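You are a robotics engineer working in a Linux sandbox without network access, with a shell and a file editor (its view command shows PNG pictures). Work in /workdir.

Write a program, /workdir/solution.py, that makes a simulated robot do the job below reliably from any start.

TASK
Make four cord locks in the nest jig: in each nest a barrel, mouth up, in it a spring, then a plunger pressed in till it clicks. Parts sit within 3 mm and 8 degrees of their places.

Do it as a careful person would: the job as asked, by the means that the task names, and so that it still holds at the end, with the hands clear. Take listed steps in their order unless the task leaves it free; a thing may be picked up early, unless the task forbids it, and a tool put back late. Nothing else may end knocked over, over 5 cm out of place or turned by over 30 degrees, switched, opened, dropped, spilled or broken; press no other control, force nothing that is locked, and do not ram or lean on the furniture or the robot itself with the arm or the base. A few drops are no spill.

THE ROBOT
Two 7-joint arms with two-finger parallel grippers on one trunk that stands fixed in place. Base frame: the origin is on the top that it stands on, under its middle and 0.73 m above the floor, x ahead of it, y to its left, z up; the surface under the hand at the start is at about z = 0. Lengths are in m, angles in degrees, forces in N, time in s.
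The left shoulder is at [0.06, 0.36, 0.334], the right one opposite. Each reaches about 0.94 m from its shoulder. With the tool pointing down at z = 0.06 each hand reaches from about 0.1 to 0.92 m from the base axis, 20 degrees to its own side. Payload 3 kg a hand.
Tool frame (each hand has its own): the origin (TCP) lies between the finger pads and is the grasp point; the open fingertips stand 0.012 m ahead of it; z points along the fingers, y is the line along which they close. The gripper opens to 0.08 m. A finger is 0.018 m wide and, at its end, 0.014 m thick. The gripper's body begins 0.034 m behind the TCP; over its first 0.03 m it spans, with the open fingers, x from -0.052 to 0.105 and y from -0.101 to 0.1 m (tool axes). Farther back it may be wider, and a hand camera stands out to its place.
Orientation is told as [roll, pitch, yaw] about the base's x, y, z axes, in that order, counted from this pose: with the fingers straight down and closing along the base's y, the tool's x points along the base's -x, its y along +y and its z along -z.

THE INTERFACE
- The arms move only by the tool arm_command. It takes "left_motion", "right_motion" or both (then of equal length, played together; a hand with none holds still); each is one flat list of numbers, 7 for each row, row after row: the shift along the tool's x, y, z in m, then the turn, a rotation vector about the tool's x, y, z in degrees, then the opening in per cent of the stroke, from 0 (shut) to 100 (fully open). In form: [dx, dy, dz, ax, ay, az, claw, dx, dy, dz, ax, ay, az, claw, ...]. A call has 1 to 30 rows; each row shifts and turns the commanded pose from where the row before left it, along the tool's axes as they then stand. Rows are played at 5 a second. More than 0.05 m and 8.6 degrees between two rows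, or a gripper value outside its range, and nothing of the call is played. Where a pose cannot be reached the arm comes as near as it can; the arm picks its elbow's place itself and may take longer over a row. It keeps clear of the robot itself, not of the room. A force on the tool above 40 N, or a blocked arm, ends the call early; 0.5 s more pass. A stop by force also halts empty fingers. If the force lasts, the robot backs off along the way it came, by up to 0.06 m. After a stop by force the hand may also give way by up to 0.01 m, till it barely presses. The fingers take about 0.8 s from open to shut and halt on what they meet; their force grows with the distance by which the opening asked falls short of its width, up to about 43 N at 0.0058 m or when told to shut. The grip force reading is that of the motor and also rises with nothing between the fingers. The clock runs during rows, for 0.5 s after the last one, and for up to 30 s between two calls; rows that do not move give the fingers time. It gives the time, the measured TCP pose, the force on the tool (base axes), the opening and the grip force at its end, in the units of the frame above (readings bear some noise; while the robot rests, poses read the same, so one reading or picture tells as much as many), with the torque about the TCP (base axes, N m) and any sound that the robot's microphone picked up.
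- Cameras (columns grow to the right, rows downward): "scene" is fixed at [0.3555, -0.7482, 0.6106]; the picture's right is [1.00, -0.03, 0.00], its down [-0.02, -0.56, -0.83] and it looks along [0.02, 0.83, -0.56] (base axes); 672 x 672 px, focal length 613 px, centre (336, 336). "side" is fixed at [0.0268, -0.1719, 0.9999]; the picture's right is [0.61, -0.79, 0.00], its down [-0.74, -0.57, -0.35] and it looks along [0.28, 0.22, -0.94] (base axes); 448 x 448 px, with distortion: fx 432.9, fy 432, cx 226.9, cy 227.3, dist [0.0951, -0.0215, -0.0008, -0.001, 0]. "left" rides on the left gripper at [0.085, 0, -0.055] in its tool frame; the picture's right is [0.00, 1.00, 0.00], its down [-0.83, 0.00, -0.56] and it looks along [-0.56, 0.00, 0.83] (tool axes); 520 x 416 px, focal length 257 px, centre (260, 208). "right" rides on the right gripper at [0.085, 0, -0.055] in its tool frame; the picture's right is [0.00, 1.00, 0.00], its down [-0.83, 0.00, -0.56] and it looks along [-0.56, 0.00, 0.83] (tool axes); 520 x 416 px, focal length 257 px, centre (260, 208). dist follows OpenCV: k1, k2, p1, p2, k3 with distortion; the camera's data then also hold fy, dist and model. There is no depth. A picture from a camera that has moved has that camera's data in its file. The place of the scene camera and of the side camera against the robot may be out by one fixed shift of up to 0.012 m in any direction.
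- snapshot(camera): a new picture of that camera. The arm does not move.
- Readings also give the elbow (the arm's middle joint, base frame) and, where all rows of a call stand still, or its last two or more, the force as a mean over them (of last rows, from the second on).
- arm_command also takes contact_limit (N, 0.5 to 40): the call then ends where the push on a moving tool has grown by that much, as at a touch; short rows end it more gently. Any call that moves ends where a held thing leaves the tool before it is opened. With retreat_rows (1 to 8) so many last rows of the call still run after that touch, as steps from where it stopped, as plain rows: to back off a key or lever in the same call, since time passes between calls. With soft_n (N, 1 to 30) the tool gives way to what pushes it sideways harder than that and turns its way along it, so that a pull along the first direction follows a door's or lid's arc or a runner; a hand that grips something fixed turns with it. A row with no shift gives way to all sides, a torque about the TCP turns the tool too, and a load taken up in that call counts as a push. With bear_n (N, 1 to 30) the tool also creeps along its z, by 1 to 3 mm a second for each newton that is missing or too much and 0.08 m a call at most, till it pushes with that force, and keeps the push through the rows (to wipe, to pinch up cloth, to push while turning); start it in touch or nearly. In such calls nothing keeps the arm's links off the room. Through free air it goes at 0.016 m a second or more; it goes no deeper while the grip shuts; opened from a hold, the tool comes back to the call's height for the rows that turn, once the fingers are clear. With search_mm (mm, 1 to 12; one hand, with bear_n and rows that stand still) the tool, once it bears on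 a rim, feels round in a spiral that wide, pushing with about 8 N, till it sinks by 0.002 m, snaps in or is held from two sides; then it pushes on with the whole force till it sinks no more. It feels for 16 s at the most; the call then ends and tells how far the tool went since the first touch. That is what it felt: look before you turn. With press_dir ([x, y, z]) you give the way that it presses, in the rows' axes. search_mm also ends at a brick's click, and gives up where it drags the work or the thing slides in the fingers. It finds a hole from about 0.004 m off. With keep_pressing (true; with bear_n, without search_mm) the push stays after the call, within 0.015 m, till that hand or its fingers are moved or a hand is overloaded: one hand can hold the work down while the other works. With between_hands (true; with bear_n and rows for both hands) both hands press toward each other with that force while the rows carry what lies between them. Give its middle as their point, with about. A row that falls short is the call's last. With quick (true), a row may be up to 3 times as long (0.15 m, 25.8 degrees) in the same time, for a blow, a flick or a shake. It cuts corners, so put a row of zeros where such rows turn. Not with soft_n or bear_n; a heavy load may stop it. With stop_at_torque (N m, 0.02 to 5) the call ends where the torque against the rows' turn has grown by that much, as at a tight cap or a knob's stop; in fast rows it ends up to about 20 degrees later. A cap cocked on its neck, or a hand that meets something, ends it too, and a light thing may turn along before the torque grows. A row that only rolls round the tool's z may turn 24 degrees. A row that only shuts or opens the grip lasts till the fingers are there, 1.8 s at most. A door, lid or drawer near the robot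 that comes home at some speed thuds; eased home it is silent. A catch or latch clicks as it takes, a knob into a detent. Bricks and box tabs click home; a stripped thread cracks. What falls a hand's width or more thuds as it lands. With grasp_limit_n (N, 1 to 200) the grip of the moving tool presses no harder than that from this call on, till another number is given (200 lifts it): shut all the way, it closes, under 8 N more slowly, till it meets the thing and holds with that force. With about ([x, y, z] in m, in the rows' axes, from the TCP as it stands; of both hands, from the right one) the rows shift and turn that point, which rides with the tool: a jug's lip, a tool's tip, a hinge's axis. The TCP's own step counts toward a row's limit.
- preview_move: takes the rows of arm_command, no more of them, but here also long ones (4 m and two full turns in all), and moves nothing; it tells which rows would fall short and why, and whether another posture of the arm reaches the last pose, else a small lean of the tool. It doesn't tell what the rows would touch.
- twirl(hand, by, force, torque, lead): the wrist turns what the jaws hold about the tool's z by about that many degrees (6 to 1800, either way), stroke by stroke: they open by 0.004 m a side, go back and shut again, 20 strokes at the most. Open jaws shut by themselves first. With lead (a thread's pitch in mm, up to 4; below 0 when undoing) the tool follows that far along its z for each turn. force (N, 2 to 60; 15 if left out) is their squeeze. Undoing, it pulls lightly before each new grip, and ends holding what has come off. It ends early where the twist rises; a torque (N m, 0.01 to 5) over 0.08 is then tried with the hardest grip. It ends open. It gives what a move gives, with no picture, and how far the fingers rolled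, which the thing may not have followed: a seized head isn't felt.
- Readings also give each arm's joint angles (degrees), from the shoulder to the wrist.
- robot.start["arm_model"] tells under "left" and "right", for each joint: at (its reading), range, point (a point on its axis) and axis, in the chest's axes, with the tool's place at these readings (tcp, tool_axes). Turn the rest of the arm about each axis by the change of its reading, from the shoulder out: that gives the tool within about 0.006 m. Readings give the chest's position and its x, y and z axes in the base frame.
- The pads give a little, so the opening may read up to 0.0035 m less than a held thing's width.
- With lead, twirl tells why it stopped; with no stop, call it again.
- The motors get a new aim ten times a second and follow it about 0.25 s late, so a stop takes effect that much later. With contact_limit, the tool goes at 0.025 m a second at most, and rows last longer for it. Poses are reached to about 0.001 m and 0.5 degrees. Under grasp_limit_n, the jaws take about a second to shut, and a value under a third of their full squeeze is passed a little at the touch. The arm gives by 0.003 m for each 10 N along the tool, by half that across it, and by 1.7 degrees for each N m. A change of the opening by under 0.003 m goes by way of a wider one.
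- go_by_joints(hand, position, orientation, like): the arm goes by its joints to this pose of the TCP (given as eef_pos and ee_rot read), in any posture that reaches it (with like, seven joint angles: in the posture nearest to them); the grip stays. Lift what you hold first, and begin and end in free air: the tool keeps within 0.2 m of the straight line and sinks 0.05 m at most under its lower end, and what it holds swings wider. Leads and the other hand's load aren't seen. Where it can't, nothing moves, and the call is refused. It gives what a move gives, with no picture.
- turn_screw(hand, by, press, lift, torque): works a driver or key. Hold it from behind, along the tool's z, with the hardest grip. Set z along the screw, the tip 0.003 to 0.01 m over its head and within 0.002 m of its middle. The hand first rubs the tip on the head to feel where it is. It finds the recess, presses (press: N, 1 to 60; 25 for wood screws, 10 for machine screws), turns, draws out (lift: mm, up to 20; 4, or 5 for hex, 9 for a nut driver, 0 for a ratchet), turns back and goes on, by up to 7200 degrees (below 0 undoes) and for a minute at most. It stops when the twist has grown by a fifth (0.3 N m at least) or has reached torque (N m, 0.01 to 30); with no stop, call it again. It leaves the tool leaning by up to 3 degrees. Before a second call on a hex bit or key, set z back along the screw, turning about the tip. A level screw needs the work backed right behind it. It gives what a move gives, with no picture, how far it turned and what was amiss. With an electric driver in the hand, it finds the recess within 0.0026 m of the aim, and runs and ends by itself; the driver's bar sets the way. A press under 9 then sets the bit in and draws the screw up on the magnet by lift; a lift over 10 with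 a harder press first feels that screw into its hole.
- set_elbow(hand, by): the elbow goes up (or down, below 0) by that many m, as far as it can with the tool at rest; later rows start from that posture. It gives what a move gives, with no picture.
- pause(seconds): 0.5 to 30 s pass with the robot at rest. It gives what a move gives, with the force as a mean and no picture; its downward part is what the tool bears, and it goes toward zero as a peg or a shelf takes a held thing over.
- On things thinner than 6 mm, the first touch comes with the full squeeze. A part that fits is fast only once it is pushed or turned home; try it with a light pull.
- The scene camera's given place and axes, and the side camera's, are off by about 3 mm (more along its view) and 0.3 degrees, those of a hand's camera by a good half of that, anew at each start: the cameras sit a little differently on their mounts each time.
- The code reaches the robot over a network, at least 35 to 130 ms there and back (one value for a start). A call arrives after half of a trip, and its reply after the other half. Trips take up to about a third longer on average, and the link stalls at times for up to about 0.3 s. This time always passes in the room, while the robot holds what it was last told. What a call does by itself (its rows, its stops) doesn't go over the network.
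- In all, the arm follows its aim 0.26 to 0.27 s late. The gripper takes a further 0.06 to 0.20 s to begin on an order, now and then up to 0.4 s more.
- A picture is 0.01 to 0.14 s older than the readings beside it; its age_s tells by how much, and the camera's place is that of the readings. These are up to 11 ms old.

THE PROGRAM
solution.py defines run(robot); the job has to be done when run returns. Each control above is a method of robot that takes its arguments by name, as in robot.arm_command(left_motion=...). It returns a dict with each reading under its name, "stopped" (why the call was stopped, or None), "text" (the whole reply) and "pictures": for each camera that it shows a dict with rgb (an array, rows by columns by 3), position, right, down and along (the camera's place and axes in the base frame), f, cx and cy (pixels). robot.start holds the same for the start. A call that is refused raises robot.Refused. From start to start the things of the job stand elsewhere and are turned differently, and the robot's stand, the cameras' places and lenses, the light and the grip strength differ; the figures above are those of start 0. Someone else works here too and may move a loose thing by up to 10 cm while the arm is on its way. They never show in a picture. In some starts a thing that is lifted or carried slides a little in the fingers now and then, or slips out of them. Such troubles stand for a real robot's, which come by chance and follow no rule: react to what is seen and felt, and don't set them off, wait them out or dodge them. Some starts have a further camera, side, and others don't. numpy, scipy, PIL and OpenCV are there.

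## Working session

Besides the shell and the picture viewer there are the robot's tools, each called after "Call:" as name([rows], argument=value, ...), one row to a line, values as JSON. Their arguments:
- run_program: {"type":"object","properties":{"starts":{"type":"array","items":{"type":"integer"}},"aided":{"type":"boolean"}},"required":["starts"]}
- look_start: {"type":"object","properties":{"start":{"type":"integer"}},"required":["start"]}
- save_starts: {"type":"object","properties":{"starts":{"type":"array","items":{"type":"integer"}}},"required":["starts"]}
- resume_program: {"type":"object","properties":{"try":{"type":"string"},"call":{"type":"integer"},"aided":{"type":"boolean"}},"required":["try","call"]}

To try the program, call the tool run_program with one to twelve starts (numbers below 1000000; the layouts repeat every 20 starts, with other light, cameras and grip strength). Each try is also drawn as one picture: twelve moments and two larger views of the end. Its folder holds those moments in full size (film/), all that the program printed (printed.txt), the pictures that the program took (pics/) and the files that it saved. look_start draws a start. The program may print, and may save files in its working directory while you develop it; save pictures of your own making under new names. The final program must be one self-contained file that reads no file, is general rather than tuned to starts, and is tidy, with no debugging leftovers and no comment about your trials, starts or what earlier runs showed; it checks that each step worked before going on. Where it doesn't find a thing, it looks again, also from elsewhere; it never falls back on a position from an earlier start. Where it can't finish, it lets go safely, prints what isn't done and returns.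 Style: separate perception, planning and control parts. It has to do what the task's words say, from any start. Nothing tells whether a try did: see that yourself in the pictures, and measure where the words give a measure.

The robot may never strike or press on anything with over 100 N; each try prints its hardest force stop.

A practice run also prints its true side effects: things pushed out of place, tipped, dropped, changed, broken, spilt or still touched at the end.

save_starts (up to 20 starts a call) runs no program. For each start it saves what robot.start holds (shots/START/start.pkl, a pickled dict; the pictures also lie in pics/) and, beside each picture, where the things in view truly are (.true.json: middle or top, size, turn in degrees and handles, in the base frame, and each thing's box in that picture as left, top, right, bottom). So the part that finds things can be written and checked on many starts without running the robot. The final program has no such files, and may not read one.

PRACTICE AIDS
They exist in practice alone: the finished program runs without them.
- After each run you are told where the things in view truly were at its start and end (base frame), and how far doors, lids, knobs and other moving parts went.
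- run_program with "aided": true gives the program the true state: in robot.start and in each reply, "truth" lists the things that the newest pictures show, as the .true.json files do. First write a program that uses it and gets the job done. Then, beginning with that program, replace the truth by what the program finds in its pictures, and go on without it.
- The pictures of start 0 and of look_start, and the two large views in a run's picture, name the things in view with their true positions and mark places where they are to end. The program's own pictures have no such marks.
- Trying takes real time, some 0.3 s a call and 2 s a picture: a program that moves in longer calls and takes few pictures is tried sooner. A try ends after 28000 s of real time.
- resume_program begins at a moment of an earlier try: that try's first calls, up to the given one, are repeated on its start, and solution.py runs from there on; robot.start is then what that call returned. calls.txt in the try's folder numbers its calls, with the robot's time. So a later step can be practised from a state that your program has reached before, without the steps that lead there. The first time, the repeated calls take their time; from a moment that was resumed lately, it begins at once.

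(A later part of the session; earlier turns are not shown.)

```bash
cd /workdir; cp v/solution_022.py solution.py; cp -r src v/src_031; for s in 430 412 413 408 407 416; do echo "== $s"; grep -h "LAID\|etback\|ARRANGED" runs/031_start$s/out.txt | cut -c1-70 | sed 's/Setback: //' | uniq -c | tr -s ' ' | tr '\n' ';'; echo; done
```

```text
== 430
 1 LAID variant I 10; 1 LAID spring 78 [ 0.3055 -0.0229 0.008 ]; 1 LAID plunger 75 [ 0.331 -0.196 0.012]; 1 LAID barrel 85 [0.196 0.034 0. ]; 1 Mess setback the barrel slipped out of the fingers; 1 LAID barrel 85 [ 0.418 -0.044 0. ]; 1 NOT LAID barrel 165; 1 LAID barrel 150 [0.14 0.17 0. ]; 1 ARRANGED at call 304; 1 the barrel slipped out of the fingers.; 4 a barrel is missing.;
== 412
 1 LAID variant M 12; 1 LAID plunger 75 [ 0.3051 -0.0216 0.008 ]; 1 LAID plunger 75 [ 0.33 -0.194 0.012]; 1 LAID barrel 85 [0.382 0.236 0. ]; 1 LAID barrel 165 [0.194 0.05 0. ]; 1 ARRANGED at call 143; 3 no way was found to take the plunger.; 1 the fingers did not close on the barrel.; 4 no way was found to take the plunger.; 1 the plunger is not where it was seen.; 3 no way was found to take the plunger.;
== 413
 1 LAID variant N 13; 1 LAID plunger 85 [0.14 0.176 0. ]; 1 NOT LAID plunger 165; 1 NOT LAID plunger 150; 1 LAID plunger 75 [0.315 0.196 0.004]; 1 LAID spring 0 [ 0.3104 -0.0668 0.008 ]; 1 ARRANGED at call 127; 1 no way was found to take the spring.; 1 the barrel does not sit in its place.;
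== 408
 1 LAID variant O 8; 1 LAID barrel 85 [0.168 0.16 0. ]; 1 NOT LAID barrel 165; 1 NOT LAID barrel 150; 1 LAID barrel 85 [0.316 0.194 0.004]; 1 LAID spring 0 [ 0.3059 -0.1046 0.011 ]; 1 ARRANGED at call 121; 1 the spring slipped out of the fingers.; 1 the plunger has slid in the fingers.;
== 407
 1 LAID variant G 7; 1 LAID plunger 0 [ 0.312 -0.216 0.006]; 1 LAID spring 0 [0.3049 0.0236 0.008 ]; 1 LAID barrel 0 [ 0.369 -0.194 0.012]; 1 ARRANGED at call 115; 4 no way was found to take the spring.;
== 416
 1 LAID variant K 16; 1 LAID barrel 0 [ 0.144 -0.128 0. ]; 1 LAID plunger 0 [ 0.1272 -0.1453 0. ]; 1 LAID barrel 0 [0.526 0.272 0. ]; 1 LAID spring 0 [0.5434 0.2892 0. ]; 1 LAID spring 0 [0.446 0.366 0. ]; 1 LAID spring 0 [0.4582 0.355 0. ]; 1 ARRANGED at call 207; 1 the spring is not where it was seen.; 1 the plunger is no longer where it was.;
```

```bash
cd /workdir && sed -n 28,260p src/23_grasp.py
```

```text
        if abs(part.tilt - 90) > 45:
            return 0
        along = unit(part.axis * [1, 1, 0])
        usable = sum(angle_between(along, direction(90, heading)) < 30 for heading in self.headings)
        return 2 * max(4 - usable, 0)


def nest_goal(scene, nest, shape):
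    rim, fall = {BARREL: (JIG_TOP + 0.0012, 0.007), SPRING: (BARREL_TOP + 0.001, 0.018),
                 PLUNGER: (BARREL_TOP, 0.0)}[shape]
    return Goal(seated(shape, scene.nests[nest]).at(0), rim, fall, nest)


def goal_under(part):
    foot = part.points[:, 2].min()
    return Goal(np.r_[part.centre[:2], foot], foot, 0.0)


def bench_goals(space, parts, near, count):
    """Free places on the bench, with much room round them."""
    taken = np.any([footprint(part.points) for part in parts] + [footprint(0.12 * RING)], 0)
    room = np.minimum(space.reaches[..., 0], distance_to(taken) * CELL)
    grid = bench_grid(0.0).astype(float)
    worth = (np.minimum(room, 0.11) + 0.3 * np.minimum(space.reaches[..., 8], 0.15)
             - 0.06 * np.linalg.norm(grid - near, axis=2))
    worth[(room < 0.035) | (np.abs(grid[..., 0] - 0.34) > 0.2) | (np.abs(grid[..., 1]) > 0.38)] = -1
    goals = []
    while len(goals) < count and worth.max() > -1:
        spot = grid[np.unravel_index(worth.argmax(), worth.shape)]
        goals.append(Goal(spot, 0.0, 0.004))
        worth[np.linalg.norm(grid - spot, axis=2) < 0.15] = -1
    return goals


@dataclass(frozen=True)
class Pinch:
    """How the jaws meet a part: at which height of its axis, how wide, and at which yaws.

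    sense tells which way the part's tilt changes with the tool's lean; 0 if it can't be turned.
    """
    height: float
    narrowest: float
    widest: float
    opening: float
    yaws: tuple
    sense: int


@dataclass(frozen=True)
class Grip:
    """A pinch with the tool's lean, its place on the pads, and its lift off the part's axis."""
    pinch: Pinch
    lean: float
    pad_x: float
    depth: float
    lift: float

    def poses(self, part):
        spot = part.at(self.pinch.height) + self.lift * UP
        poses = [Pose.leaning(spot, yaw, self.lean) for yaw in self.pinch.yaws]
        return [pose.shifted(-pose.R @ [self.pad_x, 0, FINGER_TIP - self.depth]) for pose in poses]


@dataclass(frozen=True, eq=False)
class Transfer:
    """A plan to take a part and put it down."""
    grip: Grip
    pick: Reach
    put: Reach
    goal: Goal
    cost: float


def square_pinches(part, fine):
    """The pinches across a part's axis; a lying part swings into line with jaws a little askew."""
    width = 2 * part.shape.radius
    height = GRIP_HEIGHTS[part.shape] - 0.001 * (part.tilt > 135)
    heading = np.degrees(np.arctan2(part.axis[1], part.axis[0]))
    skews = (0, 20, -20) if fine and abs(part.tilt - 90) < 15 else (0,)
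    for sense in (1, -1) if part.tilt else (1,):
        yaws = (range(0, 360, 5 if fine else 15) if part.tilt in (0, 180)
                else [heading + skew + 90 - 90 * sense for skew in skews])
        yield Pinch(height, width - 0.004, width + 0.0015, width + JAW_PLAY, tuple(yaws), sense)


def loose_pinch(part):
    """A pinch from any side, which is good enough to carry a part to a better place."""
    width = 2 * np.linalg.norm(part.points - part.centre, axis=1).max()
    return Pinch(part.shape.height / 2, part.shape.radius, width, width + JAW_PLAY / 2,
                 tuple(range(0, 360, 10)), 0)


def grip_options(part, tilts, fine):
    """Grips that let a part be put down at one of the tilts: (cost, grip, lean at putting down)."""
    depth = FIRM_PAD_DEPTH if part.shape is BARREL and part.tilt and not fine else PAD_DEPTH
    lifts = (0, 0.002) if fine and tilts[0] == part.tilt else (0,)
    choices = [(square_pinches(part, fine), FINE_LEANS if fine else LEANS, PAD_PLACES)]
    if fine and 0 < part.tilt < 180 and tilts == [part.tilt]:
        choices.append(([loose_pinch(part)], LEANS, FINE_PAD_PLACES))
    grips = [Grip(*values) for choice in choices
             for values in itertools.product(*choice, [depth], lifts)]
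    options = []
    for grip, tilt in itertools.product(grips, tilts):
        put_lean = grip.lean - grip.pinch.sense * (part.tilt - tilt)
        cost = (abs(grip.lean) / 50 + abs(put_lean) / 50 + (grip.pad_x / 0.005) ** 2
                + abs(tilt - tilts[0]) / 6 + (grip.pinch.sense == 0) + (grip.lift > 0))
        if min(LEANS) <= put_lean <= max(LEANS):
            options.append((cost, grip, put_lean))
    return sorted(options, key=lambda option: option[0])


def put_poses(held, lean, goal, opening):
    """The tool's poses at which a held part can be let go onto a goal, and how far it falls."""
    level = Pose.leaning(np.zeros(3), 0, lean)
    lowest, tips = (level.outward(x)[:, 2].min() for x in (held.points, finger_points(opening)))
    fall = max(goal.rim + 1.1 * FINGER_GAP - tips - (goal.spot[2] - lowest), 0)
    poses = [Pose.leaning(goal.spot + (fall - lowest) * UP, yaw, lean) for yaw in range(0, 360, 15)]
    return [pose.shifted(-pose.R @ held.centre * [1, 1, 0]) for pose in poses], fall


def cheapest(plans):
    return min(plans, key=lambda plan: plan.cost, default=None)


def plan_transfer(navigator, posture, part, goals, tilts, fine=False):
    """The cheapest way for an arm to bring a part to one of the goals; None if it has none."""
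    @cache
    def picks(grip):
        poses, opening = grip.poses(part), grip.pinch.opening
        if poses[0].outward(finger_points(opening))[:, 2].min() < FINGER_GAP:
            return []
        return navigator.reaches(poses, opening, skip=part)

    def best_plan(cost, grip, lean, goal):
        held = part.seen_from(grip.poses(part)[0])
        poses, fall = put_poses(held, lean, goal, grip.pinch.opening)
        puts = navigator.reaches(poses, grip.pinch.opening, part) if fall <= goal.fall else []
        puts = [replace(put, cost=put.cost + goal.awkwardness(held.carried_by(put.pose)))
                for put in puts]
        cost += fall / (goal.fall + 0.001)
        return cheapest(Transfer(grip, pick, put, goal, cost + pick.cost + put.cost
                                 + 0.1 * joint_travel(posture, pick.hover.posture)
                                 + 0.3 * joint_travel(pick.hover.posture, put.hover.posture))
                        for pick in picks(grip) for put in puts)

    plans = (best_plan(*option, goal) for option in grip_options(part, tilts, fine)
             if picks(option[1]) for goal in goals)
    return cheapest(itertools.islice(filter(None, plans), 12 if fine else 5))
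```

```bash
cd /workdir && grep -n "FINGER_GAP" src/2[0-2]*.py | cut -c1-170; grep -n "def finger_points" -A10 src/2*.py | cut -d- -f3-; grep -n "def fingers_fit\|def finger_gaps\|def fingers_clear" -A26 src/2*.py | cut -d- -f3-;  grep -n "def reaches" -A32 src/22_plan.py | cut -d- -f2-; grep -n "def _transfer\|Planner.transfer\|world" dev/spy.py | cut -c1-260; ls runs/031_start412/*.pkl | wc -l; grep -h "^PART\|^TRANSFER\|^PLAN" runs/031_start412/out.txt | head -3 | cut -c1-250
```

```text
src/22_plan.py:8:FINGER_GAP, HAND_GAP, ARM_GAP = 0.001, 0.004, 0.008
src/22_plan.py:94:        least, cost = zip(self.margins(tips, FINGER_GAP, 0.004, skip),
src/21_space.py:17:def finger_points(opening):
    return np.vstack([skin(hull, 0.005 if hull[:, 2].max() > 0 else 0.01)
                      for hull in finger_hulls(opening)])


HAND_CAMERA_SLANT = 34
HAND_CAMERA = Pose(np.array([0.085, 0.0, -0.055]),
                   Rotation.from_euler("y", -HAND_CAMERA_SLANT, degrees=True).as_matrix())
# The gripper's body, its flange, the block on its side, the last link with its two lugs,
# and the camera with its stalk.
HAND_POINTS = np.vstack([skin(corners, 0.016) for corners in (
118:    def reaches(self, poses, opening, skip=None):
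        """The ways in which the tool can slide to these poses from a hover in free air."""
        tips = finger_points(opening)
        p = np.reshape([pose.p for pose in poses], (-1, 3))
        R = np.reshape([pose.R for pose in poses], (-1, 3, 3))
        for stride in (11, 1):
            least, cost = self.hand_margins(p, R, tips, skip, stride)
            p, R, cost = p[least >= 0], R[least >= 0], cost[least >= 0]
            if not len(p):
                return []
        postures, wanting = self.kinematics.natural(list(map(Pose, p, R)))
        least, nearness = self.arm_margins(p, R, postures)
        wanting &= least >= 0
        across = np.maximum(-p[:, 1] * self.kinematics.side - 0.05, 0)
        cost += nearness + self.kinematics.strain(postures)[0] + 10 * across
        found = []
        for height, back, detour in HOVERS:
            p, R, postures, cost, wanting = (x[wanting] for x in (p, R, postures, cost, wanting))
            if not len(p):
                break
            ways = np.maximum(height - p[:, 2:], 0) * UP - back * R[:, :, 2] * [1, 1, 0]
            for i, posture, nearness in self.slides(p, R, postures, ways, tips, skip):
                pose, hover = Pose(p[i], R[i]), Stance(Pose(p[i] + ways[i], R[i]), posture)
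                doubt = max(map(self.mishaps.distrust, (pose, hover.pose)))
                if doubt < 0.9:
                    found.append(Reach(pose, hover, cost[i] + detour + nearness + 8 * doubt))
                wanting[i] = nearness + doubt > 0.4
        return found

    def swing_margins(self, postures, opening):
        _, _, p, R = self.kinematics.chain(postures)
        tips = np.vstack([finger_points(opening)[::3], LOAD_POINTS])
        return np.minimum(self.hand_margins(p, R, tips)[0], self.arm_margins(p, R, postures)[0])
48:    _pk.dump(dict(jig=(jig.x, jig.y, jig.yaw), flats=ground.flats, H=job.scene.clutter, F=[(f.shape.name, f.centre, f.axis) for f in job.scene.parts()]), open('world%d.pkl' % job.surveys, 'wb'))
14
```

```bash
cd /workdir && sed -n 1,16p src/21_space.py; grep -n "^class Space" -A62 src/21_space.py | cut -d- -f2-; sed -n 80,99p src/22_plan.py; sed -n 1,24p src/24_task.py; grep -n "transfer" -A5 dev/spy.py | cut -c1-220 | head -14; sed -n 3,22p dev/t67.py | cut -c1-200
```

```text
# ---- Free space -----------------------------------------------------------------------

def skin(corners, step):
    """Points on the faces of a block with eight corners."""
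    block = corners.reshape(2, 2, 2, 3)
    for axis in range(3):
        first, last = np.moveaxis(block, axis, 0)
        count = int(np.linalg.norm(last - first, axis=-1).max() / step) + 2
        block = np.linspace(first, last, count, axis=axis)
    outer = np.ones(block.shape[:3], bool)
    outer[1:-1, 1:-1, 1:-1] = False
    return block[outer]


69:class Space:
    """Distances from the things that stay put: clutter, fixtures, the back wall and the trunk."""
    LEVELS = np.float32([TRAY_FLOOR, NEST_FLOOR, FLAT_TOP, JIG_TOP,
                         *np.arange(0.025, TALLEST, 0.01)])

    def __init__(self, ground, clutter, trim=0.0):
        """The outlines err outward; in tight places, trim takes that much off them."""
        self.trim, self.body = trim, TRUNK + pedestal_zones(trim)
        trimmed = cv2.erode(clutter, disc(trim / CELL))
        heights = np.maximum(ground.heights, np.where(footprint(0.075 * RING), 0, trimmed))
        self.reaches = np.dstack([np.float16(distance_to(heights > below + 1e-4) * CELL)
                                  for below in (0, *self.LEVELS[:-1])])
        open_rows = np.flatnonzero((clutter < TALLEST / 2).mean(1) > 0.1)
        self.wall = BENCH_X[0] + CELL * open_rows.max()

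    def gaps(self, points):
        sideways = np.maximum(np.float32(self.reaches[cells_of(points)]) - CELL / 2, 0)
        above = np.maximum(np.float32(points[..., 2:]) - self.LEVELS, 0)
        clutter = np.sqrt((sideways ** 2 + above ** 2).min(-1))
        body = [block.gaps(points) for block in self.body]
        return np.min([clutter, self.wall - points[..., 0], *body], 0)


def ball_gaps(points, centres, radii):
    """The distance from each set of points to the nearest of its set of balls."""
    squares = ((points ** 2).sum(-1)[..., None] + (centres ** 2).sum(-1)[..., None, :]
               - 2 * points @ np.swapaxes(centres, -1, -2))
    return (np.sqrt(np.maximum(squares, 0)) - radii).min(-1)

    def margins(self, points, gap, scale, skip):
        """How far beyond a gap each set of points stays from everything, and a cost of nearness."""
        gaps, low = self.space.gaps(points), points[..., 2] < 0.08
        other_arm = ball_gaps(points[~low], self.parked_balls, self.parked_radii)
        gaps[~low] = np.minimum(gaps[~low], other_arm)
        parts = [part_gaps(part, points[low]) + self.space.trim / 10
                 for part in self.parts if part is not skip]
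        gaps[low] = np.min([gaps[low], *parts], 0)
        nearness = np.log1p(np.exp((gap - gaps) / scale).sum(1))
        return (np.minimum(gaps, points[..., 2]) - gap).min(1), 0.3 * nearness

    def hand_margins(self, p, R, tips, skip=None, stride=1):
        tips, hand = (carry(points[::stride], p, R) for points in (tips, HAND_POINTS))
        least, cost = zip(self.margins(tips, FINGER_GAP, 0.004, skip),
                          self.margins(hand, HAND_GAP, 0.008, skip))
        return np.minimum(*least), sum(cost)

    def arm_margins(self, p, R, postures):
        balls, hand = self.kinematics.balls(postures), carry(HAND_POINTS[::5], p, R)


# ---- The order of work, and the choice of arm -----------------------------------------

TRIMS = (0.0, 0.004, 0.008)
STANDING_TILTS, LYING_TILTS = [0, 5, 9, 13], [96, 103, 110]


def handiest(options):
    """The cheapest pair of an arm and its plan; the arm that is out already is favoured."""
    return min(options, key=lambda option: option[1].cost + 0.6 * option[0].parked, default=None)


class Planner:
    """Decides what is done next and how. Its methods give None where they find no way."""

    def __init__(self, scene, arms):
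        self.scene, self.arms = scene, arms
        self.space = cache(lambda trim: Space(scene.ground, scene.clutter, trim))

    def navigator(self, arm, trim=0.0):
        parked, = (other.kinematics for other in self.arms if other is not arm)
        return Navigator(arm.kinematics, parked, self.space(trim), self.scene.parts(), arm.mishaps)

56:_wrap(Planner, 'transfer', lambda r, s, p, n: print('plan', r and (r[0].side, 'lean', r[1].grip.lean, r[1].grip.pad_x, 'put', r[1].put.pose.roll_pitch_yaw().round().tolist(), r[1].goal.spot.round(3).tolist(), r[1].goa
57-_retreat, _let = Arm.retreat, Arm.let_go
58-def _r2(arm):
59-    if arm.load is not None and getattr(arm, '_told', None) is not arm.load:
60-        arm._told = h = arm.load; print('HELD', h.shape.name, h.centre.round(5).tolist(), h.axis.round(4).tolist())
61-    _retreat(arm)
def chain(pl,f):
    out=[]
    for i in range(5):
        for a in pl.arms: del a.trail[1:]
        r=pl.transfer(f,3)
        if not r: return False,out
        a,T=r; out.append('%s l%d>%d w%d c%.1f'%(a.side[0],T.grip.lean,round(T.put.pose.roll_pitch_yaw()[1]),T.grip.width*1e3,T.cost))
        if T.goal.nest is not None: return True,out
        g=T.held.carried_by(T.put.pose); pl.scene.loose.remove(f)
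        ax=UP if g.tilt<20 else -UP if g.tilt>160 else unit(g.axis*[1,1,0])
        f=Part(g.shape,np.r_[g.centre[:2],g.shape.height/2 if abs(ax[2]) else g.shape.radius],ax); pl.scene.loose.append(f); out.append(str(f.centre[:2].round(2)))
    return False,out
for n in range(N):
    run=(R15+W13)[rng.integers(len(R15+W13))]; pl=planner(run); F=pl.scene.loose; sp=pl.space(0.0)
    shape=[BARREL,BARREL,SPRING,PLUNGER][n%4]; k=ASSEMBLY.index(shape)
    own=[g for g in F if g.shape is shape]; g0=own[rng.integers(len(own))]
    pl.scene.loose=[g for g in F if g is not g0 and (g.shape is THUMB_NUT or ASSEMBLY.index(g.shape)>=k)]; pl.scene.stages=[k]*4
    for _ in range(100):
        c=g0.centre*[1,1,0]+direction(90,rng.uniform(0,360))*rng.uniform(.06,.1)+[0,0,.02]
        f=Part(shape,c,UP)
```

```bash
cd /workdir && ls && ls v | tail -30 && wc -l src/*.py && diff <(cat src/*.py) solution.py | head -150
```

```text
all.txt
dev
out.txt
pics
runs
shots
solution.py
src
start0
v
w_012_start108.pkl
w_013_start102.pkl
w_013_start104.pkl
w_013_start105.pkl
w_013_start109.pkl
w_013_start111.pkl
w_013_start114.pkl
w_013_start117.pkl
w_013_start118.pkl
w_015_start102.pkl
w_015_start104.pkl
w_015_start109.pkl
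w_015_start117.pkl
w_015_start120.pkl
w_015_start121.pkl
w_015_start123.pkl
w_015_start126.pkl
w_015_start128.pkl
w_015_start130.pkl
w_015_start132.pkl
w_015_start133.pkl
w_016_start115.pkl
w_016_start116.pkl
w_016_start119.pkl
w_016_start125.pkl
w_016_start127.pkl
w_016_start131.pkl
w_016_start134.pkl
w_016_start137.pkl
w_016_start138.pkl
022 (300-311) clean unaided 12/12; backup v/src_022, v/solution_022.py
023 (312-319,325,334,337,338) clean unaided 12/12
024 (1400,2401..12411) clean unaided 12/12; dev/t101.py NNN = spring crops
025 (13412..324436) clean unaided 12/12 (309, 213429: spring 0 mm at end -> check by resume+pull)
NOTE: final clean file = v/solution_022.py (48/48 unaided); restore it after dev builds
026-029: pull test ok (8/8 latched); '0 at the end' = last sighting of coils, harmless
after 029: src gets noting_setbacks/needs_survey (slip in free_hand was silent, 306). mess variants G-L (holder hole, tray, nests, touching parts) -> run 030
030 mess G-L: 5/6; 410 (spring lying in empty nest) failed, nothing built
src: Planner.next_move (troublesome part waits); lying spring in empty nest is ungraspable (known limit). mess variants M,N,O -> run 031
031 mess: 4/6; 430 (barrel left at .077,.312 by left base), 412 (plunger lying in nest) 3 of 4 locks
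   91 src/00_head.py
  237 src/10_view.py
  102 src/11_jig.py
  262 src/12_parts.py
  132 src/13_scene.py
  113 src/14_close.py
  109 src/20_kin.py
   96 src/21_space.py
  235 src/22_plan.py
  175 src/23_grasp.py
  111 src/24_task.py
  154 src/30_arm.py
  339 src/31_job.py
 2156 total
1577,1578c1577,1586
<     def next_move(self, trouble_spots):
<         """The part to handle next and its nest, which is None for a part that is in the way.
---
>     def part_in_the_way(self):
>         return next((part for part in self.scene.loose if part.shape in ASSEMBLY and any(
>             apart(part.centre, nest) < 0.02 and stage == 0
>             for nest, stage in zip(self.scene.nests, self.scene.stages))), None)
> 
>     def likeliest(self, shape, trouble_spots):
>         """The loose part that looks most like a shape; those that gave trouble come later."""
>         def promise(part):
>             troubles = sum(apart(part.centre, spot) < 0.015 for spot in trouble_spots)
>             return (part.quality + 0.2) * 0.85 ** troubles
1580,1595c1588,1589
<         Nests are cleared first, then given barrels, springs and plungers, each time the part that
<         looks most like one. A part that keeps giving trouble waits till the rest is done.
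<         """
<         def troubles(part):
<             return sum(apart(part.centre, spot) < 0.015 for spot in trouble_spots)
< 
<         parts = sorted((part for part in self.scene.loose if part.shape in ASSEMBLY),
<                        key=lambda part: -(part.quality + 0.2) * 0.85 ** troubles(part))
<         moves = []
<         for nest, stage in sorted(enumerate(self.scene.stages), key=lambda pair: pair[1]):
<             strays = [(part, None) for part in parts
<                       if stage == 0 and apart(part.centre, self.scene.nests[nest]) < 0.02]
<             fits = [(part, nest) for part in parts if ASSEMBLY.index(part.shape) == stage]
<             moves += (strays or fits)[:1]
<         return min(moves, key=lambda move: (troubles(move[0]) > 2, move[1] is not None),
<                    default=None)
---
>         parts = [part for part in self.scene.loose if part.shape is shape]
>         return max(parts, key=promise, default=None)
1837d1830
<         self.needs_survey = True
1922d1914
<         self.needs_survey = False
2084,2089c2076,2088
<         """Does the next thing; False if none is left."""
<         if move := self.planner.next_move(self.trouble_spots):
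<             self.handle(*move)
<         elif UNPRESSED in self.stages:
<             self.press_with_fingertips(self.stages.index(UNPRESSED))
<         elif min(self.stages) < FINISHED and self.vain_surveys < MOST_VAIN_SURVEYS:
---
>         """Does the next thing: barrels, then springs, then plungers. False if none is left."""
>         if stray := self.planner.part_in_the_way():
>             self.handle(stray, None)
>             return True
>         unfinished = [(stage, nest) for nest, stage in enumerate(self.stages) if stage < FINISHED]
>         for stage, nest in sorted(unfinished):
>             if stage == UNPRESSED:
>                 self.press_with_fingertips(nest)
>                 return True
>             if part := self.planner.likeliest(ASSEMBLY[stage], self.trouble_spots):
>                 self.handle(part, nest)
>                 return True
>         if unfinished and self.vain_surveys < MOST_VAIN_SURVEYS:
2091,2093c2090
<         else:
<             return self.final_look()
<         return True
---
>         return self.final_look()
2101,2109d2097
<     @contextmanager
<     def noting_setbacks(self):
<         """Reports a setback instead of passing it on; a surprise calls for a new survey."""
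<         try:
<             yield
<         except Setback as setback:
<             print(f"Setback: {setback}.")
<             self.needs_survey |= isinstance(setback, Surprise)
< 
2113c2101
<             with self.noting_setbacks():
---
>             with suppress(Setback):
2119c2107
<         with self.noting_setbacks():
---
>         with suppress(Setback):
2125a2114
>         stale = True
2127,2130c2116,2119
<             if self.needs_survey and self.surveys == MOST_SURVEYS:
<                 return
<             with self.noting_setbacks():
<                 if self.needs_survey:
---
>             try:
>                 if stale and self.surveys == MOST_SURVEYS:
>                     return
>                 if stale:
2131a2121
>                     stale = False
2134,2135c2124,2128
<             for arm in self.arms:
<                 self.free_hand(arm)
---
>             except Setback as setback:
>                 print(f"Setback: {setback}.")
>                 stale |= isinstance(setback, Surprise)
>                 for arm in self.arms:
>                     self.free_hand(arm)
```

```bash
cd /workdir && cat src/22_plan.py src/23_grasp.py
```

```text
# ---- Postures and routes --------------------------------------------------------------

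# Where a slide to a pose may begin: the height, how far back along a leaning tool, and the cost.
HOVERS = ((0.092, 0.0, 0.0), (0.092, 0.07, 0.2), (0.092, 0.14, 0.4), (0.17, 0.0, 0.3),
          (0.068, 0.0, 0.6), (0.32, 0.0, 1.0))
FINGER_GAP, HAND_GAP, ARM_GAP = 0.001, 0.004, 0.008
FREE_AIR, SWING_GAP = 0.006, 0.012
VIEW_DISTANCES = (0.155, 0.21, 0.3)
JOINT_WEIGHTS = np.array([1.0, 1.0, 0.7, 0.7, 0.4, 0.4, 0.25])


@dataclass(frozen=True, eq=False)
class Stance:
    """A pose of the tool, with the posture in which the arm takes it."""
    pose: Pose
    posture: np.ndarray


@dataclass(frozen=True, eq=False)
class Reach:
    """A pose of the tool, the stance in free air from which it is reached, and what it costs."""
    pose: Pose
    hover: Stance
    cost: float


def carry(points, p, R):
    """Where points of the tool are, for each of many positions and orientations."""
    return points @ R.transpose(0, 2, 1) + p[:, None]


def joint_travel(a, b):
    return np.linalg.norm((a - b) * JOINT_WEIGHTS, axis=-1)


def own_side_stance(kinematics, x, y, z, yaw, lean):
    """A stance high over the bench; y counts toward the arm's own side."""
    pose = Pose.leaning([x, y * kinematics.side, z], yaw, lean)
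    return Stance(pose, kinematics.natural([pose])[0][0])


def park_stance(kinematics):
    return own_side_stance(kinematics, 0.42, 0.52, 0.36, 0, 0)


def survey_stances(kinematics):
    """A round of stances from which an arm's camera sees its half of the bench from all sides."""
    return [own_side_stance(kinematics, *place) for place in (
        (0.54, 0.44, 0.34, 180, 10), (0.54, 0.26, 0.34, 180, 10), (0.54, 0.08, 0.34, 180, 10),
        (0.46, 0.08, 0.32, 0, 20), (0.27, 0.02, 0.23, 0, 38), (0.23, 0.16, 0.23, 0, 36),
        (0.46, 0.26, 0.32, 0, 20), (0.34, 0.36, 0.30, 0, 25), (0.46, 0.44, 0.32, 0, 20))]


@dataclass
class Mishaps:
    """The poses, and the swings from one posture to another, that went wrong for an arm lately."""
    poses: list = field(default_factory=list)
    swings: list = field(default_factory=list)

    def distrust(self, pose):
        """1 for each time that this pose went wrong, less for poses near it."""
        return sum(np.exp(-np.sum((pose.p - bad.p) ** 2) / 0.03 ** 2
                          - 2 * np.sum((pose.R - bad.R) ** 2)) for bad in self.poses)

    def bars(self, start, end):
        return any(joint_travel(start, a) + joint_travel(end, b) < 0.1 for a, b in self.swings)


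class Navigator:
    """Finds postures and routes for one arm while the other is parked."""

    def __init__(self, kinematics, parked, space, parts, mishaps):
        self.kinematics, self.space, self.parts, self.mishaps = kinematics, space, parts, mishaps
        park = park_stance(parked)
        self.parked_balls = np.vstack([parked.balls(park.posture[None])[0],
                                       park.pose.outward([0, 0, -0.07])])
        self.parked_radii = np.r_[BALL_RADII, 0.115] + 0.015 - 2 * space.trim

    def margins(self, points, gap, scale, skip):
        """How far beyond a gap each set of points stays from everything, and a cost of nearness."""
        gaps, low = self.space.gaps(points), points[..., 2] < 0.08
        other_arm = ball_gaps(points[~low], self.parked_balls, self.parked_radii)
        gaps[~low] = np.minimum(gaps[~low], other_arm)
        parts = [part_gaps(part, points[low]) + self.space.trim / 10
                 for part in self.parts if part is not skip]
        gaps[low] = np.min([gaps[low], *parts], 0)
        nearness = np.log1p(np.exp((gap - gaps) / scale).sum(1))
        return (np.minimum(gaps, points[..., 2]) - gap).min(1), 0.3 * nearness

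    def hand_margins(self, p, R, tips, skip=None, stride=1):
        tips, hand = (carry(points[::stride], p, R) for points in (tips, HAND_POINTS))
        least, cost = zip(self.margins(tips, FINGER_GAP, 0.004, skip),
                          self.margins(hand, HAND_GAP, 0.008, skip))
        return np.minimum(*least), sum(cost)

    def arm_margins(self, p, R, postures):
        balls, hand = self.kinematics.balls(postures), carry(HAND_POINTS[::5], p, R)
        own = ball_gaps(hand, balls[:, :FIRST_ELBOW_BALL], BALL_RADII[:FIRST_ELBOW_BALL]).min(1)
        least, cost = self.margins(balls[:, FIRST_UPPER_ARM_BALL:],
                                   BALL_RADII[FIRST_UPPER_ARM_BALL:] + ARM_GAP, 0.012, None)
        return np.minimum(least, own - 2 * ARM_GAP), cost

    def slides(self, p, R, postures, ways, tips, skip):
        """For each pose that can slide its way out into free air: index, final posture and cost."""
        left = np.arange(len(p))
        for share in np.linspace(0, 1, int(np.linalg.norm(ways, axis=1).max() / 0.025) + 2)[1:]:
            at = (p + share * ways)[left], R[left]
            postures, good = self.kinematics.solve(list(map(Pose, *at)), postures, relax=False)
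            least, cost = zip(self.hand_margins(*at, tips, skip), self.arm_margins(*at, postures))
            good &= np.minimum(*least) >= (FREE_AIR if share == 1 else 0)
            left, postures, cost = left[good], postures[good], sum(cost)[good]
            if not len(left):
                break
        return zip(left, postures, cost)

    def reaches(self, poses, opening, skip=None):
        """The ways in which the tool can slide to these poses from a hover in free air."""
        tips = finger_points(opening)
        p = np.reshape([pose.p for pose in poses], (-1, 3))
        R = np.reshape([pose.R for pose in poses], (-1, 3, 3))
        for stride in (11, 1):
            least, cost = self.hand_margins(p, R, tips, skip, stride)
            p, R, cost = p[least >= 0], R[least >= 0], cost[least >= 0]
            if not len(p):
                return []
        postures, wanting = self.kinematics.natural(list(map(Pose, p, R)))
        least, nearness = self.arm_margins(p, R, postures)
        wanting &= least >= 0
        across = np.maximum(-p[:, 1] * self.kinematics.side - 0.05, 0)
        cost += nearness + self.kinematics.strain(postures)[0] + 10 * across
        found = []
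        for height, back, detour in HOVERS:
            p, R, postures, cost, wanting = (x[wanting] for x in (p, R, postures, cost, wanting))
            if not len(p):
                break
            ways = np.maximum(height - p[:, 2:], 0) * UP - back * R[:, :, 2] * [1, 1, 0]
            for i, posture, nearness in self.slides(p, R, postures, ways, tips, skip):
                pose, hover = Pose(p[i], R[i]), Stance(Pose(p[i] + ways[i], R[i]), posture)
                doubt = max(map(self.mishaps.distrust, (pose, hover.pose)))
                if doubt < 0.9:
                    found.append(Reach(pose, hover, cost[i] + detour + nearness + 8 * doubt))
                wanting[i] = nearness + doubt > 0.4
        return found

    def swing_margins(self, postures, opening):
        _, _, p, R = self.kinematics.chain(postures)
        tips = np.vstack([finger_points(opening)[::3], LOAD_POINTS])
        return np.minimum(self.hand_margins(p, R, tips)[0], self.arm_margins(p, R, postures)[0])

    def can_swing(self, start, end, opening):
        """Whether the straight line between two postures keeps clear of everything."""
        count = int(joint_travel(start.posture, end.posture) / 0.04) + 3
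        postures = np.linspace(start.posture, end.posture, count)
        p = self.kinematics.chain(postures)[2]
        if (self.mishaps.bars(start.posture, end.posture)
                or np.linalg.norm(p - np.linspace(p[0], p[-1], count), axis=1).max() > 0.17
                or p[:, 2].min() < min(p[0, 2], p[-1, 2]) - 0.035):
            return False
        least = self.swing_margins(postures, opening)
        needed = [least[k] - 0.003 + 0.03 * joint_travel(postures, postures[k]) for k in (0, -1)]
        return bool((least >= np.minimum(np.min(needed, 0), SWING_GAP)).all())

    def stopovers(self, start, end, opening):
        """Stances in free air that may serve on the way: higher up, or nearer to the middle."""
        halfway = (start.posture + end.posture) / 2
        _, _, p, R = self.kinematics.chain(halfway[None])
        middle = own_side_stance(self.kinematics, 0.33, 0.05, 0.35, 0, 0)
        poses, seeds = [], []
        for stance in (start, Stance(Pose(p[0], R[0]), halfway), end):
            inward, height = (middle.pose.p - stance.pose.p) * [1, 1, 0], stance.pose.p[2]
            for z, share in ((0.13, 0), (0.22, 0), (0.35, 0), (0.1, 0.3), (0.15, 0.7)):
                poses.append(stance.pose.shifted(share * inward + max(z - height, 0) * UP))
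                seeds.append(stance.posture)
        postures, good = self.kinematics.solve(poses, np.array(seeds))
        good &= self.swing_margins(postures, opening) > FREE_AIR
        stops = [Stance(poses[i], postures[i]) for i in np.flatnonzero(good)]
        return stops + [middle, park_stance(self.kinematics)]

    def route(self, start, end, opening):
        """The stances of the shortest clear way, its end included; None if there is none."""
        if self.can_swing(start, end, opening):
            return [end]
        stops = self.stopovers(start, end, opening) + [end]
        ways = [(0.0, [start])]
        while ways:
            ways.sort(key=lambda way: -way[0] - joint_travel(way[1][-1].posture, end.posture))
            length, way = ways.pop()
            last = way[-1]
            if last is start or (last in stops and self.can_swing(way[-2], last, opening)):
                if last is end:
                    return way[1:]
                stops = [stop for stop in stops if stop is not last]
                ways += [(length + 0.1 + joint_travel(last.posture, stop.posture), way + [stop])
                         for stop in stops]
        return None

    def viewpoints(self, spot, posture, count, slant, taken=(), distances=VIEW_DISTANCES):
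        """Reaches from which the camera sees a spot from different sides, at about that slant."""
        options = []
        for distance, lean in sorted(itertools.product(distances, (20, 0, -20)),
                                     key=lambda option: view_cost(*option, slant)):
            aimed_at = HAND_CAMERA.outward(distance * UP)
            poses = [Pose.leaning(spot, yaw, lean) for yaw in range(0, 360, 20)]
            poses = [pose.shifted(-pose.R @ aimed_at) for pose in poses]
            poses = [pose for pose in poses if self.sees(pose.outward(HAND_CAMERA.p), spot)]
            options += [replace(reach, cost=reach.cost + view_cost(distance, lean, slant))
                        for reach in self.reaches(poses, 0.04)]
            chosen = spread_out(options, spot, posture, count, taken)
            if len(chosen) == count:
                break
        return chosen

    def sees(self, eye, spot):
        return self.space.gaps(np.linspace(eye, spot + 0.02 * unit(eye - spot), 30)).min() > 0.004


def view_cost(distance, lean, slant):
    return 15 * (distance - VIEW_DISTANCES[0]) + abs(HAND_CAMERA_SLANT - lean - slant) / 30


def spread_out(options, spot, posture, count, taken):
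    """The cheapest viewpoints, count at most, at bearings apart from each other and those taken."""
    def is_new(reach):
        bearing = unit((reach.pose.outward(HAND_CAMERA.p) - spot)[:2])
        return all(angle_between(bearing, unit((eye - spot)[:2])) > 55 for eye in eyes)

    chosen, eyes = [], list(taken)
    while len(chosen) < count and (options := list(filter(is_new, options))):
        best = min(options, key=lambda r: r.cost + 0.3 * joint_travel(r.hover.posture, posture))
        chosen.append(best)
        eyes.append(best.pose.outward(HAND_CAMERA.p))
        posture = best.hover.posture
    return chosen


# ---- Grips, and where to put things ---------------------------------------------------

GRIP_HEIGHTS = {BARREL: 0.011, SPRING: 0.0105, PLUNGER: 0.014}
PAD_DEPTH, FIRM_PAD_DEPTH = 0.0035, 0.006
JAW_PLAY = 0.008
LEANS = (0, 15, -15, 28, -24, 38, -29, 44, 49, -33, 54)
FINE_LEANS = (*LEANS, 3, -3, 6, -6, 10, -10, 21, -20, 34, -27)
PAD_PLACES = (0.0, 0.003, -0.003, 0.0055, -0.0055, 0.007, -0.007)
FINE_PAD_PLACES = tuple(0.001 * np.arange(-7, 8))


@dataclass(frozen=True, eq=False)
class Goal:
    """A point to put a part on, a level that the fingers must stay over, and the longest fall.

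    A part that lies there with its head toward one of the headings can be stood up.
    """
    spot: np.ndarray
    rim: float
    fall: float
    nest: int | None = None
    headings: frozenset = frozenset()

    def awkwardness(self, part):
        """The cost of leaving a part lying in such a way that it can't well be stood up."""
        if abs(part.tilt - 90) > 45:
            return 0
        along = unit(part.axis * [1, 1, 0])
        usable = sum(angle_between(along, direction(90, heading)) < 30 for heading in self.headings)
        return 2 * max(4 - usable, 0)


def nest_goal(scene, nest, shape):
    rim, fall = {BARREL: (JIG_TOP + 0.0012, 0.007), SPRING: (BARREL_TOP + 0.001, 0.018),
                 PLUNGER: (BARREL_TOP, 0.0)}[shape]
    return Goal(seated(shape, scene.nests[nest]).at(0), rim, fall, nest)


def goal_under(part):
    foot = part.points[:, 2].min()
    return Goal(np.r_[part.centre[:2], foot], foot, 0.0)


def bench_goals(space, parts, near, count):
    """Free places on the bench, with much room round them."""
    taken = np.any([footprint(part.points) for part in parts] + [footprint(0.12 * RING)], 0)
    room = np.minimum(space.reaches[..., 0], distance_to(taken) * CELL)
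    grid = bench_grid(0.0).astype(float)
    worth = (np.minimum(room, 0.11) + 0.3 * np.minimum(space.reaches[..., 8], 0.15)
             - 0.06 * np.linalg.norm(grid - near, axis=2))
    worth[(room < 0.035) | (np.abs(grid[..., 0] - 0.34) > 0.2) | (np.abs(grid[..., 1]) > 0.38)] = -1
    goals = []
    while len(goals) < count and worth.max() > -1:
        spot = grid[np.unravel_index(worth.argmax(), worth.shape)]
        goals.append(Goal(spot, 0.0, 0.004))
        worth[np.linalg.norm(grid - spot, axis=2) < 0.15] = -1
    return goals


@dataclass(frozen=True)
class Pinch:
    """How the jaws meet a part: at which height of its axis, how wide, and at which yaws.

    sense tells which way the part's tilt changes with the tool's lean; 0 if it can't be turned.
    """
    height: float
    narrowest: float
    widest: float
    opening: float
    yaws: tuple
    sense: int


@dataclass(frozen=True)
class Grip:
    """A pinch with the tool's lean, its place on the pads, and its lift off the part's axis."""
    pinch: Pinch
    lean: float
    pad_x: float
    depth: float
    lift: float

    def poses(self, part):
        spot = part.at(self.pinch.height) + self.lift * UP
        poses = [Pose.leaning(spot, yaw, self.lean) for yaw in self.pinch.yaws]
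        return [pose.shifted(-pose.R @ [self.pad_x, 0, FINGER_TIP - self.depth]) for pose in poses]


@dataclass(frozen=True, eq=False)
class Transfer:
    """A plan to take a part and put it down."""
    grip: Grip
    pick: Reach
    put: Reach
    goal: Goal
    cost: float


def square_pinches(part, fine):
    """The pinches across a part's axis; a lying part swings into line with jaws a little askew."""
    width = 2 * part.shape.radius
    height = GRIP_HEIGHTS[part.shape] - 0.001 * (part.tilt > 135)
    heading = np.degrees(np.arctan2(part.axis[1], part.axis[0]))
    skews = (0, 20, -20) if fine and abs(part.tilt - 90) < 15 else (0,)
    for sense in (1, -1) if part.tilt else (1,):
        yaws = (range(0, 360, 5 if fine else 15) if part.tilt in (0, 180)
                else [heading + skew + 90 - 90 * sense for skew in skews])
        yield Pinch(height, width - 0.004, width + 0.0015, width + JAW_PLAY, tuple(yaws), sense)


def loose_pinch(part):
    """A pinch from any side, which is good enough to carry a part to a better place."""
    width = 2 * np.linalg.norm(part.points - part.centre, axis=1).max()
    return Pinch(part.shape.height / 2, part.shape.radius, width, width + JAW_PLAY / 2,
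                 tuple(range(0, 360, 10)), 0)


def grip_options(part, tilts, fine):
    """Grips that let a part be put down at one of the tilts: (cost, grip, lean at putting down)."""
    depth = FIRM_PAD_DEPTH if part.shape is BARREL and part.tilt and not fine else PAD_DEPTH
    lifts = (0, 0.002) if fine and tilts[0] == part.tilt else (0,)
    choices = [(square_pinches(part, fine), FINE_LEANS if fine else LEANS, PAD_PLACES)]
    if fine and 0 < part.tilt < 180 and tilts == [part.tilt]:
        choices.append(([loose_pinch(part)], LEANS, FINE_PAD_PLACES))
    grips = [Grip(*values) for choice in choices
             for values in itertools.product(*choice, [depth], lifts)]
    options = []
    for grip, tilt in itertools.product(grips, tilts):
        put_lean = grip.lean - grip.pinch.sense * (part.tilt - tilt)
        cost = (abs(grip.lean) / 50 + abs(put_lean) / 50 + (grip.pad_x / 0.005) ** 2
                + abs(tilt - tilts[0]) / 6 + (grip.pinch.sense == 0) + (grip.lift > 0))
        if min(LEANS) <= put_lean <= max(LEANS):
            options.append((cost, grip, put_lean))
    return sorted(options, key=lambda option: option[0])


def put_poses(held, lean, goal, opening):
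    """The tool's poses at which a held part can be let go onto a goal, and how far it falls."""
    level = Pose.leaning(np.zeros(3), 0, lean)
    lowest, tips = (level.outward(x)[:, 2].min() for x in (held.points, finger_points(opening)))
    fall = max(goal.rim + 1.1 * FINGER_GAP - tips - (goal.spot[2] - lowest), 0)
    poses = [Pose.leaning(goal.spot + (fall - lowest) * UP, yaw, lean) for yaw in range(0, 360, 15)]
    return [pose.shifted(-pose.R @ held.centre * [1, 1, 0]) for pose in poses], fall


def cheapest(plans):
    return min(plans, key=lambda plan: plan.cost, default=None)


def plan_transfer(navigator, posture, part, goals, tilts, fine=False):
    """The cheapest way for an arm to bring a part to one of the goals; None if it has none."""
    @cache
    def picks(grip):
        poses, opening = grip.poses(part), grip.pinch.opening
        if poses[0].outward(finger_points(opening))[:, 2].min() < FINGER_GAP:
            return []
        return navigator.reaches(poses, opening, skip=part)

    def best_plan(cost, grip, lean, goal):
        held = part.seen_from(grip.poses(part)[0])
        poses, fall = put_poses(held, lean, goal, grip.pinch.opening)
        puts = navigator.reaches(poses, grip.pinch.opening, part) if fall <= goal.fall else []
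        puts = [replace(put, cost=put.cost + goal.awkwardness(held.carried_by(put.pose)))
                for put in puts]
        cost += fall / (goal.fall + 0.001)
        return cheapest(Transfer(grip, pick, put, goal, cost + pick.cost + put.cost
                                 + 0.1 * joint_travel(posture, pick.hover.posture)
                                 + 0.3 * joint_travel(pick.hover.posture, put.hover.posture))
                        for pick in picks(grip) for put in puts)

    plans = (best_plan(*option, goal) for option in grip_options(part, tilts, fine)
             if picks(option[1]) for goal in goals)
    return cheapest(itertools.islice(filter(None, plans), 12 if fine else 5))
```

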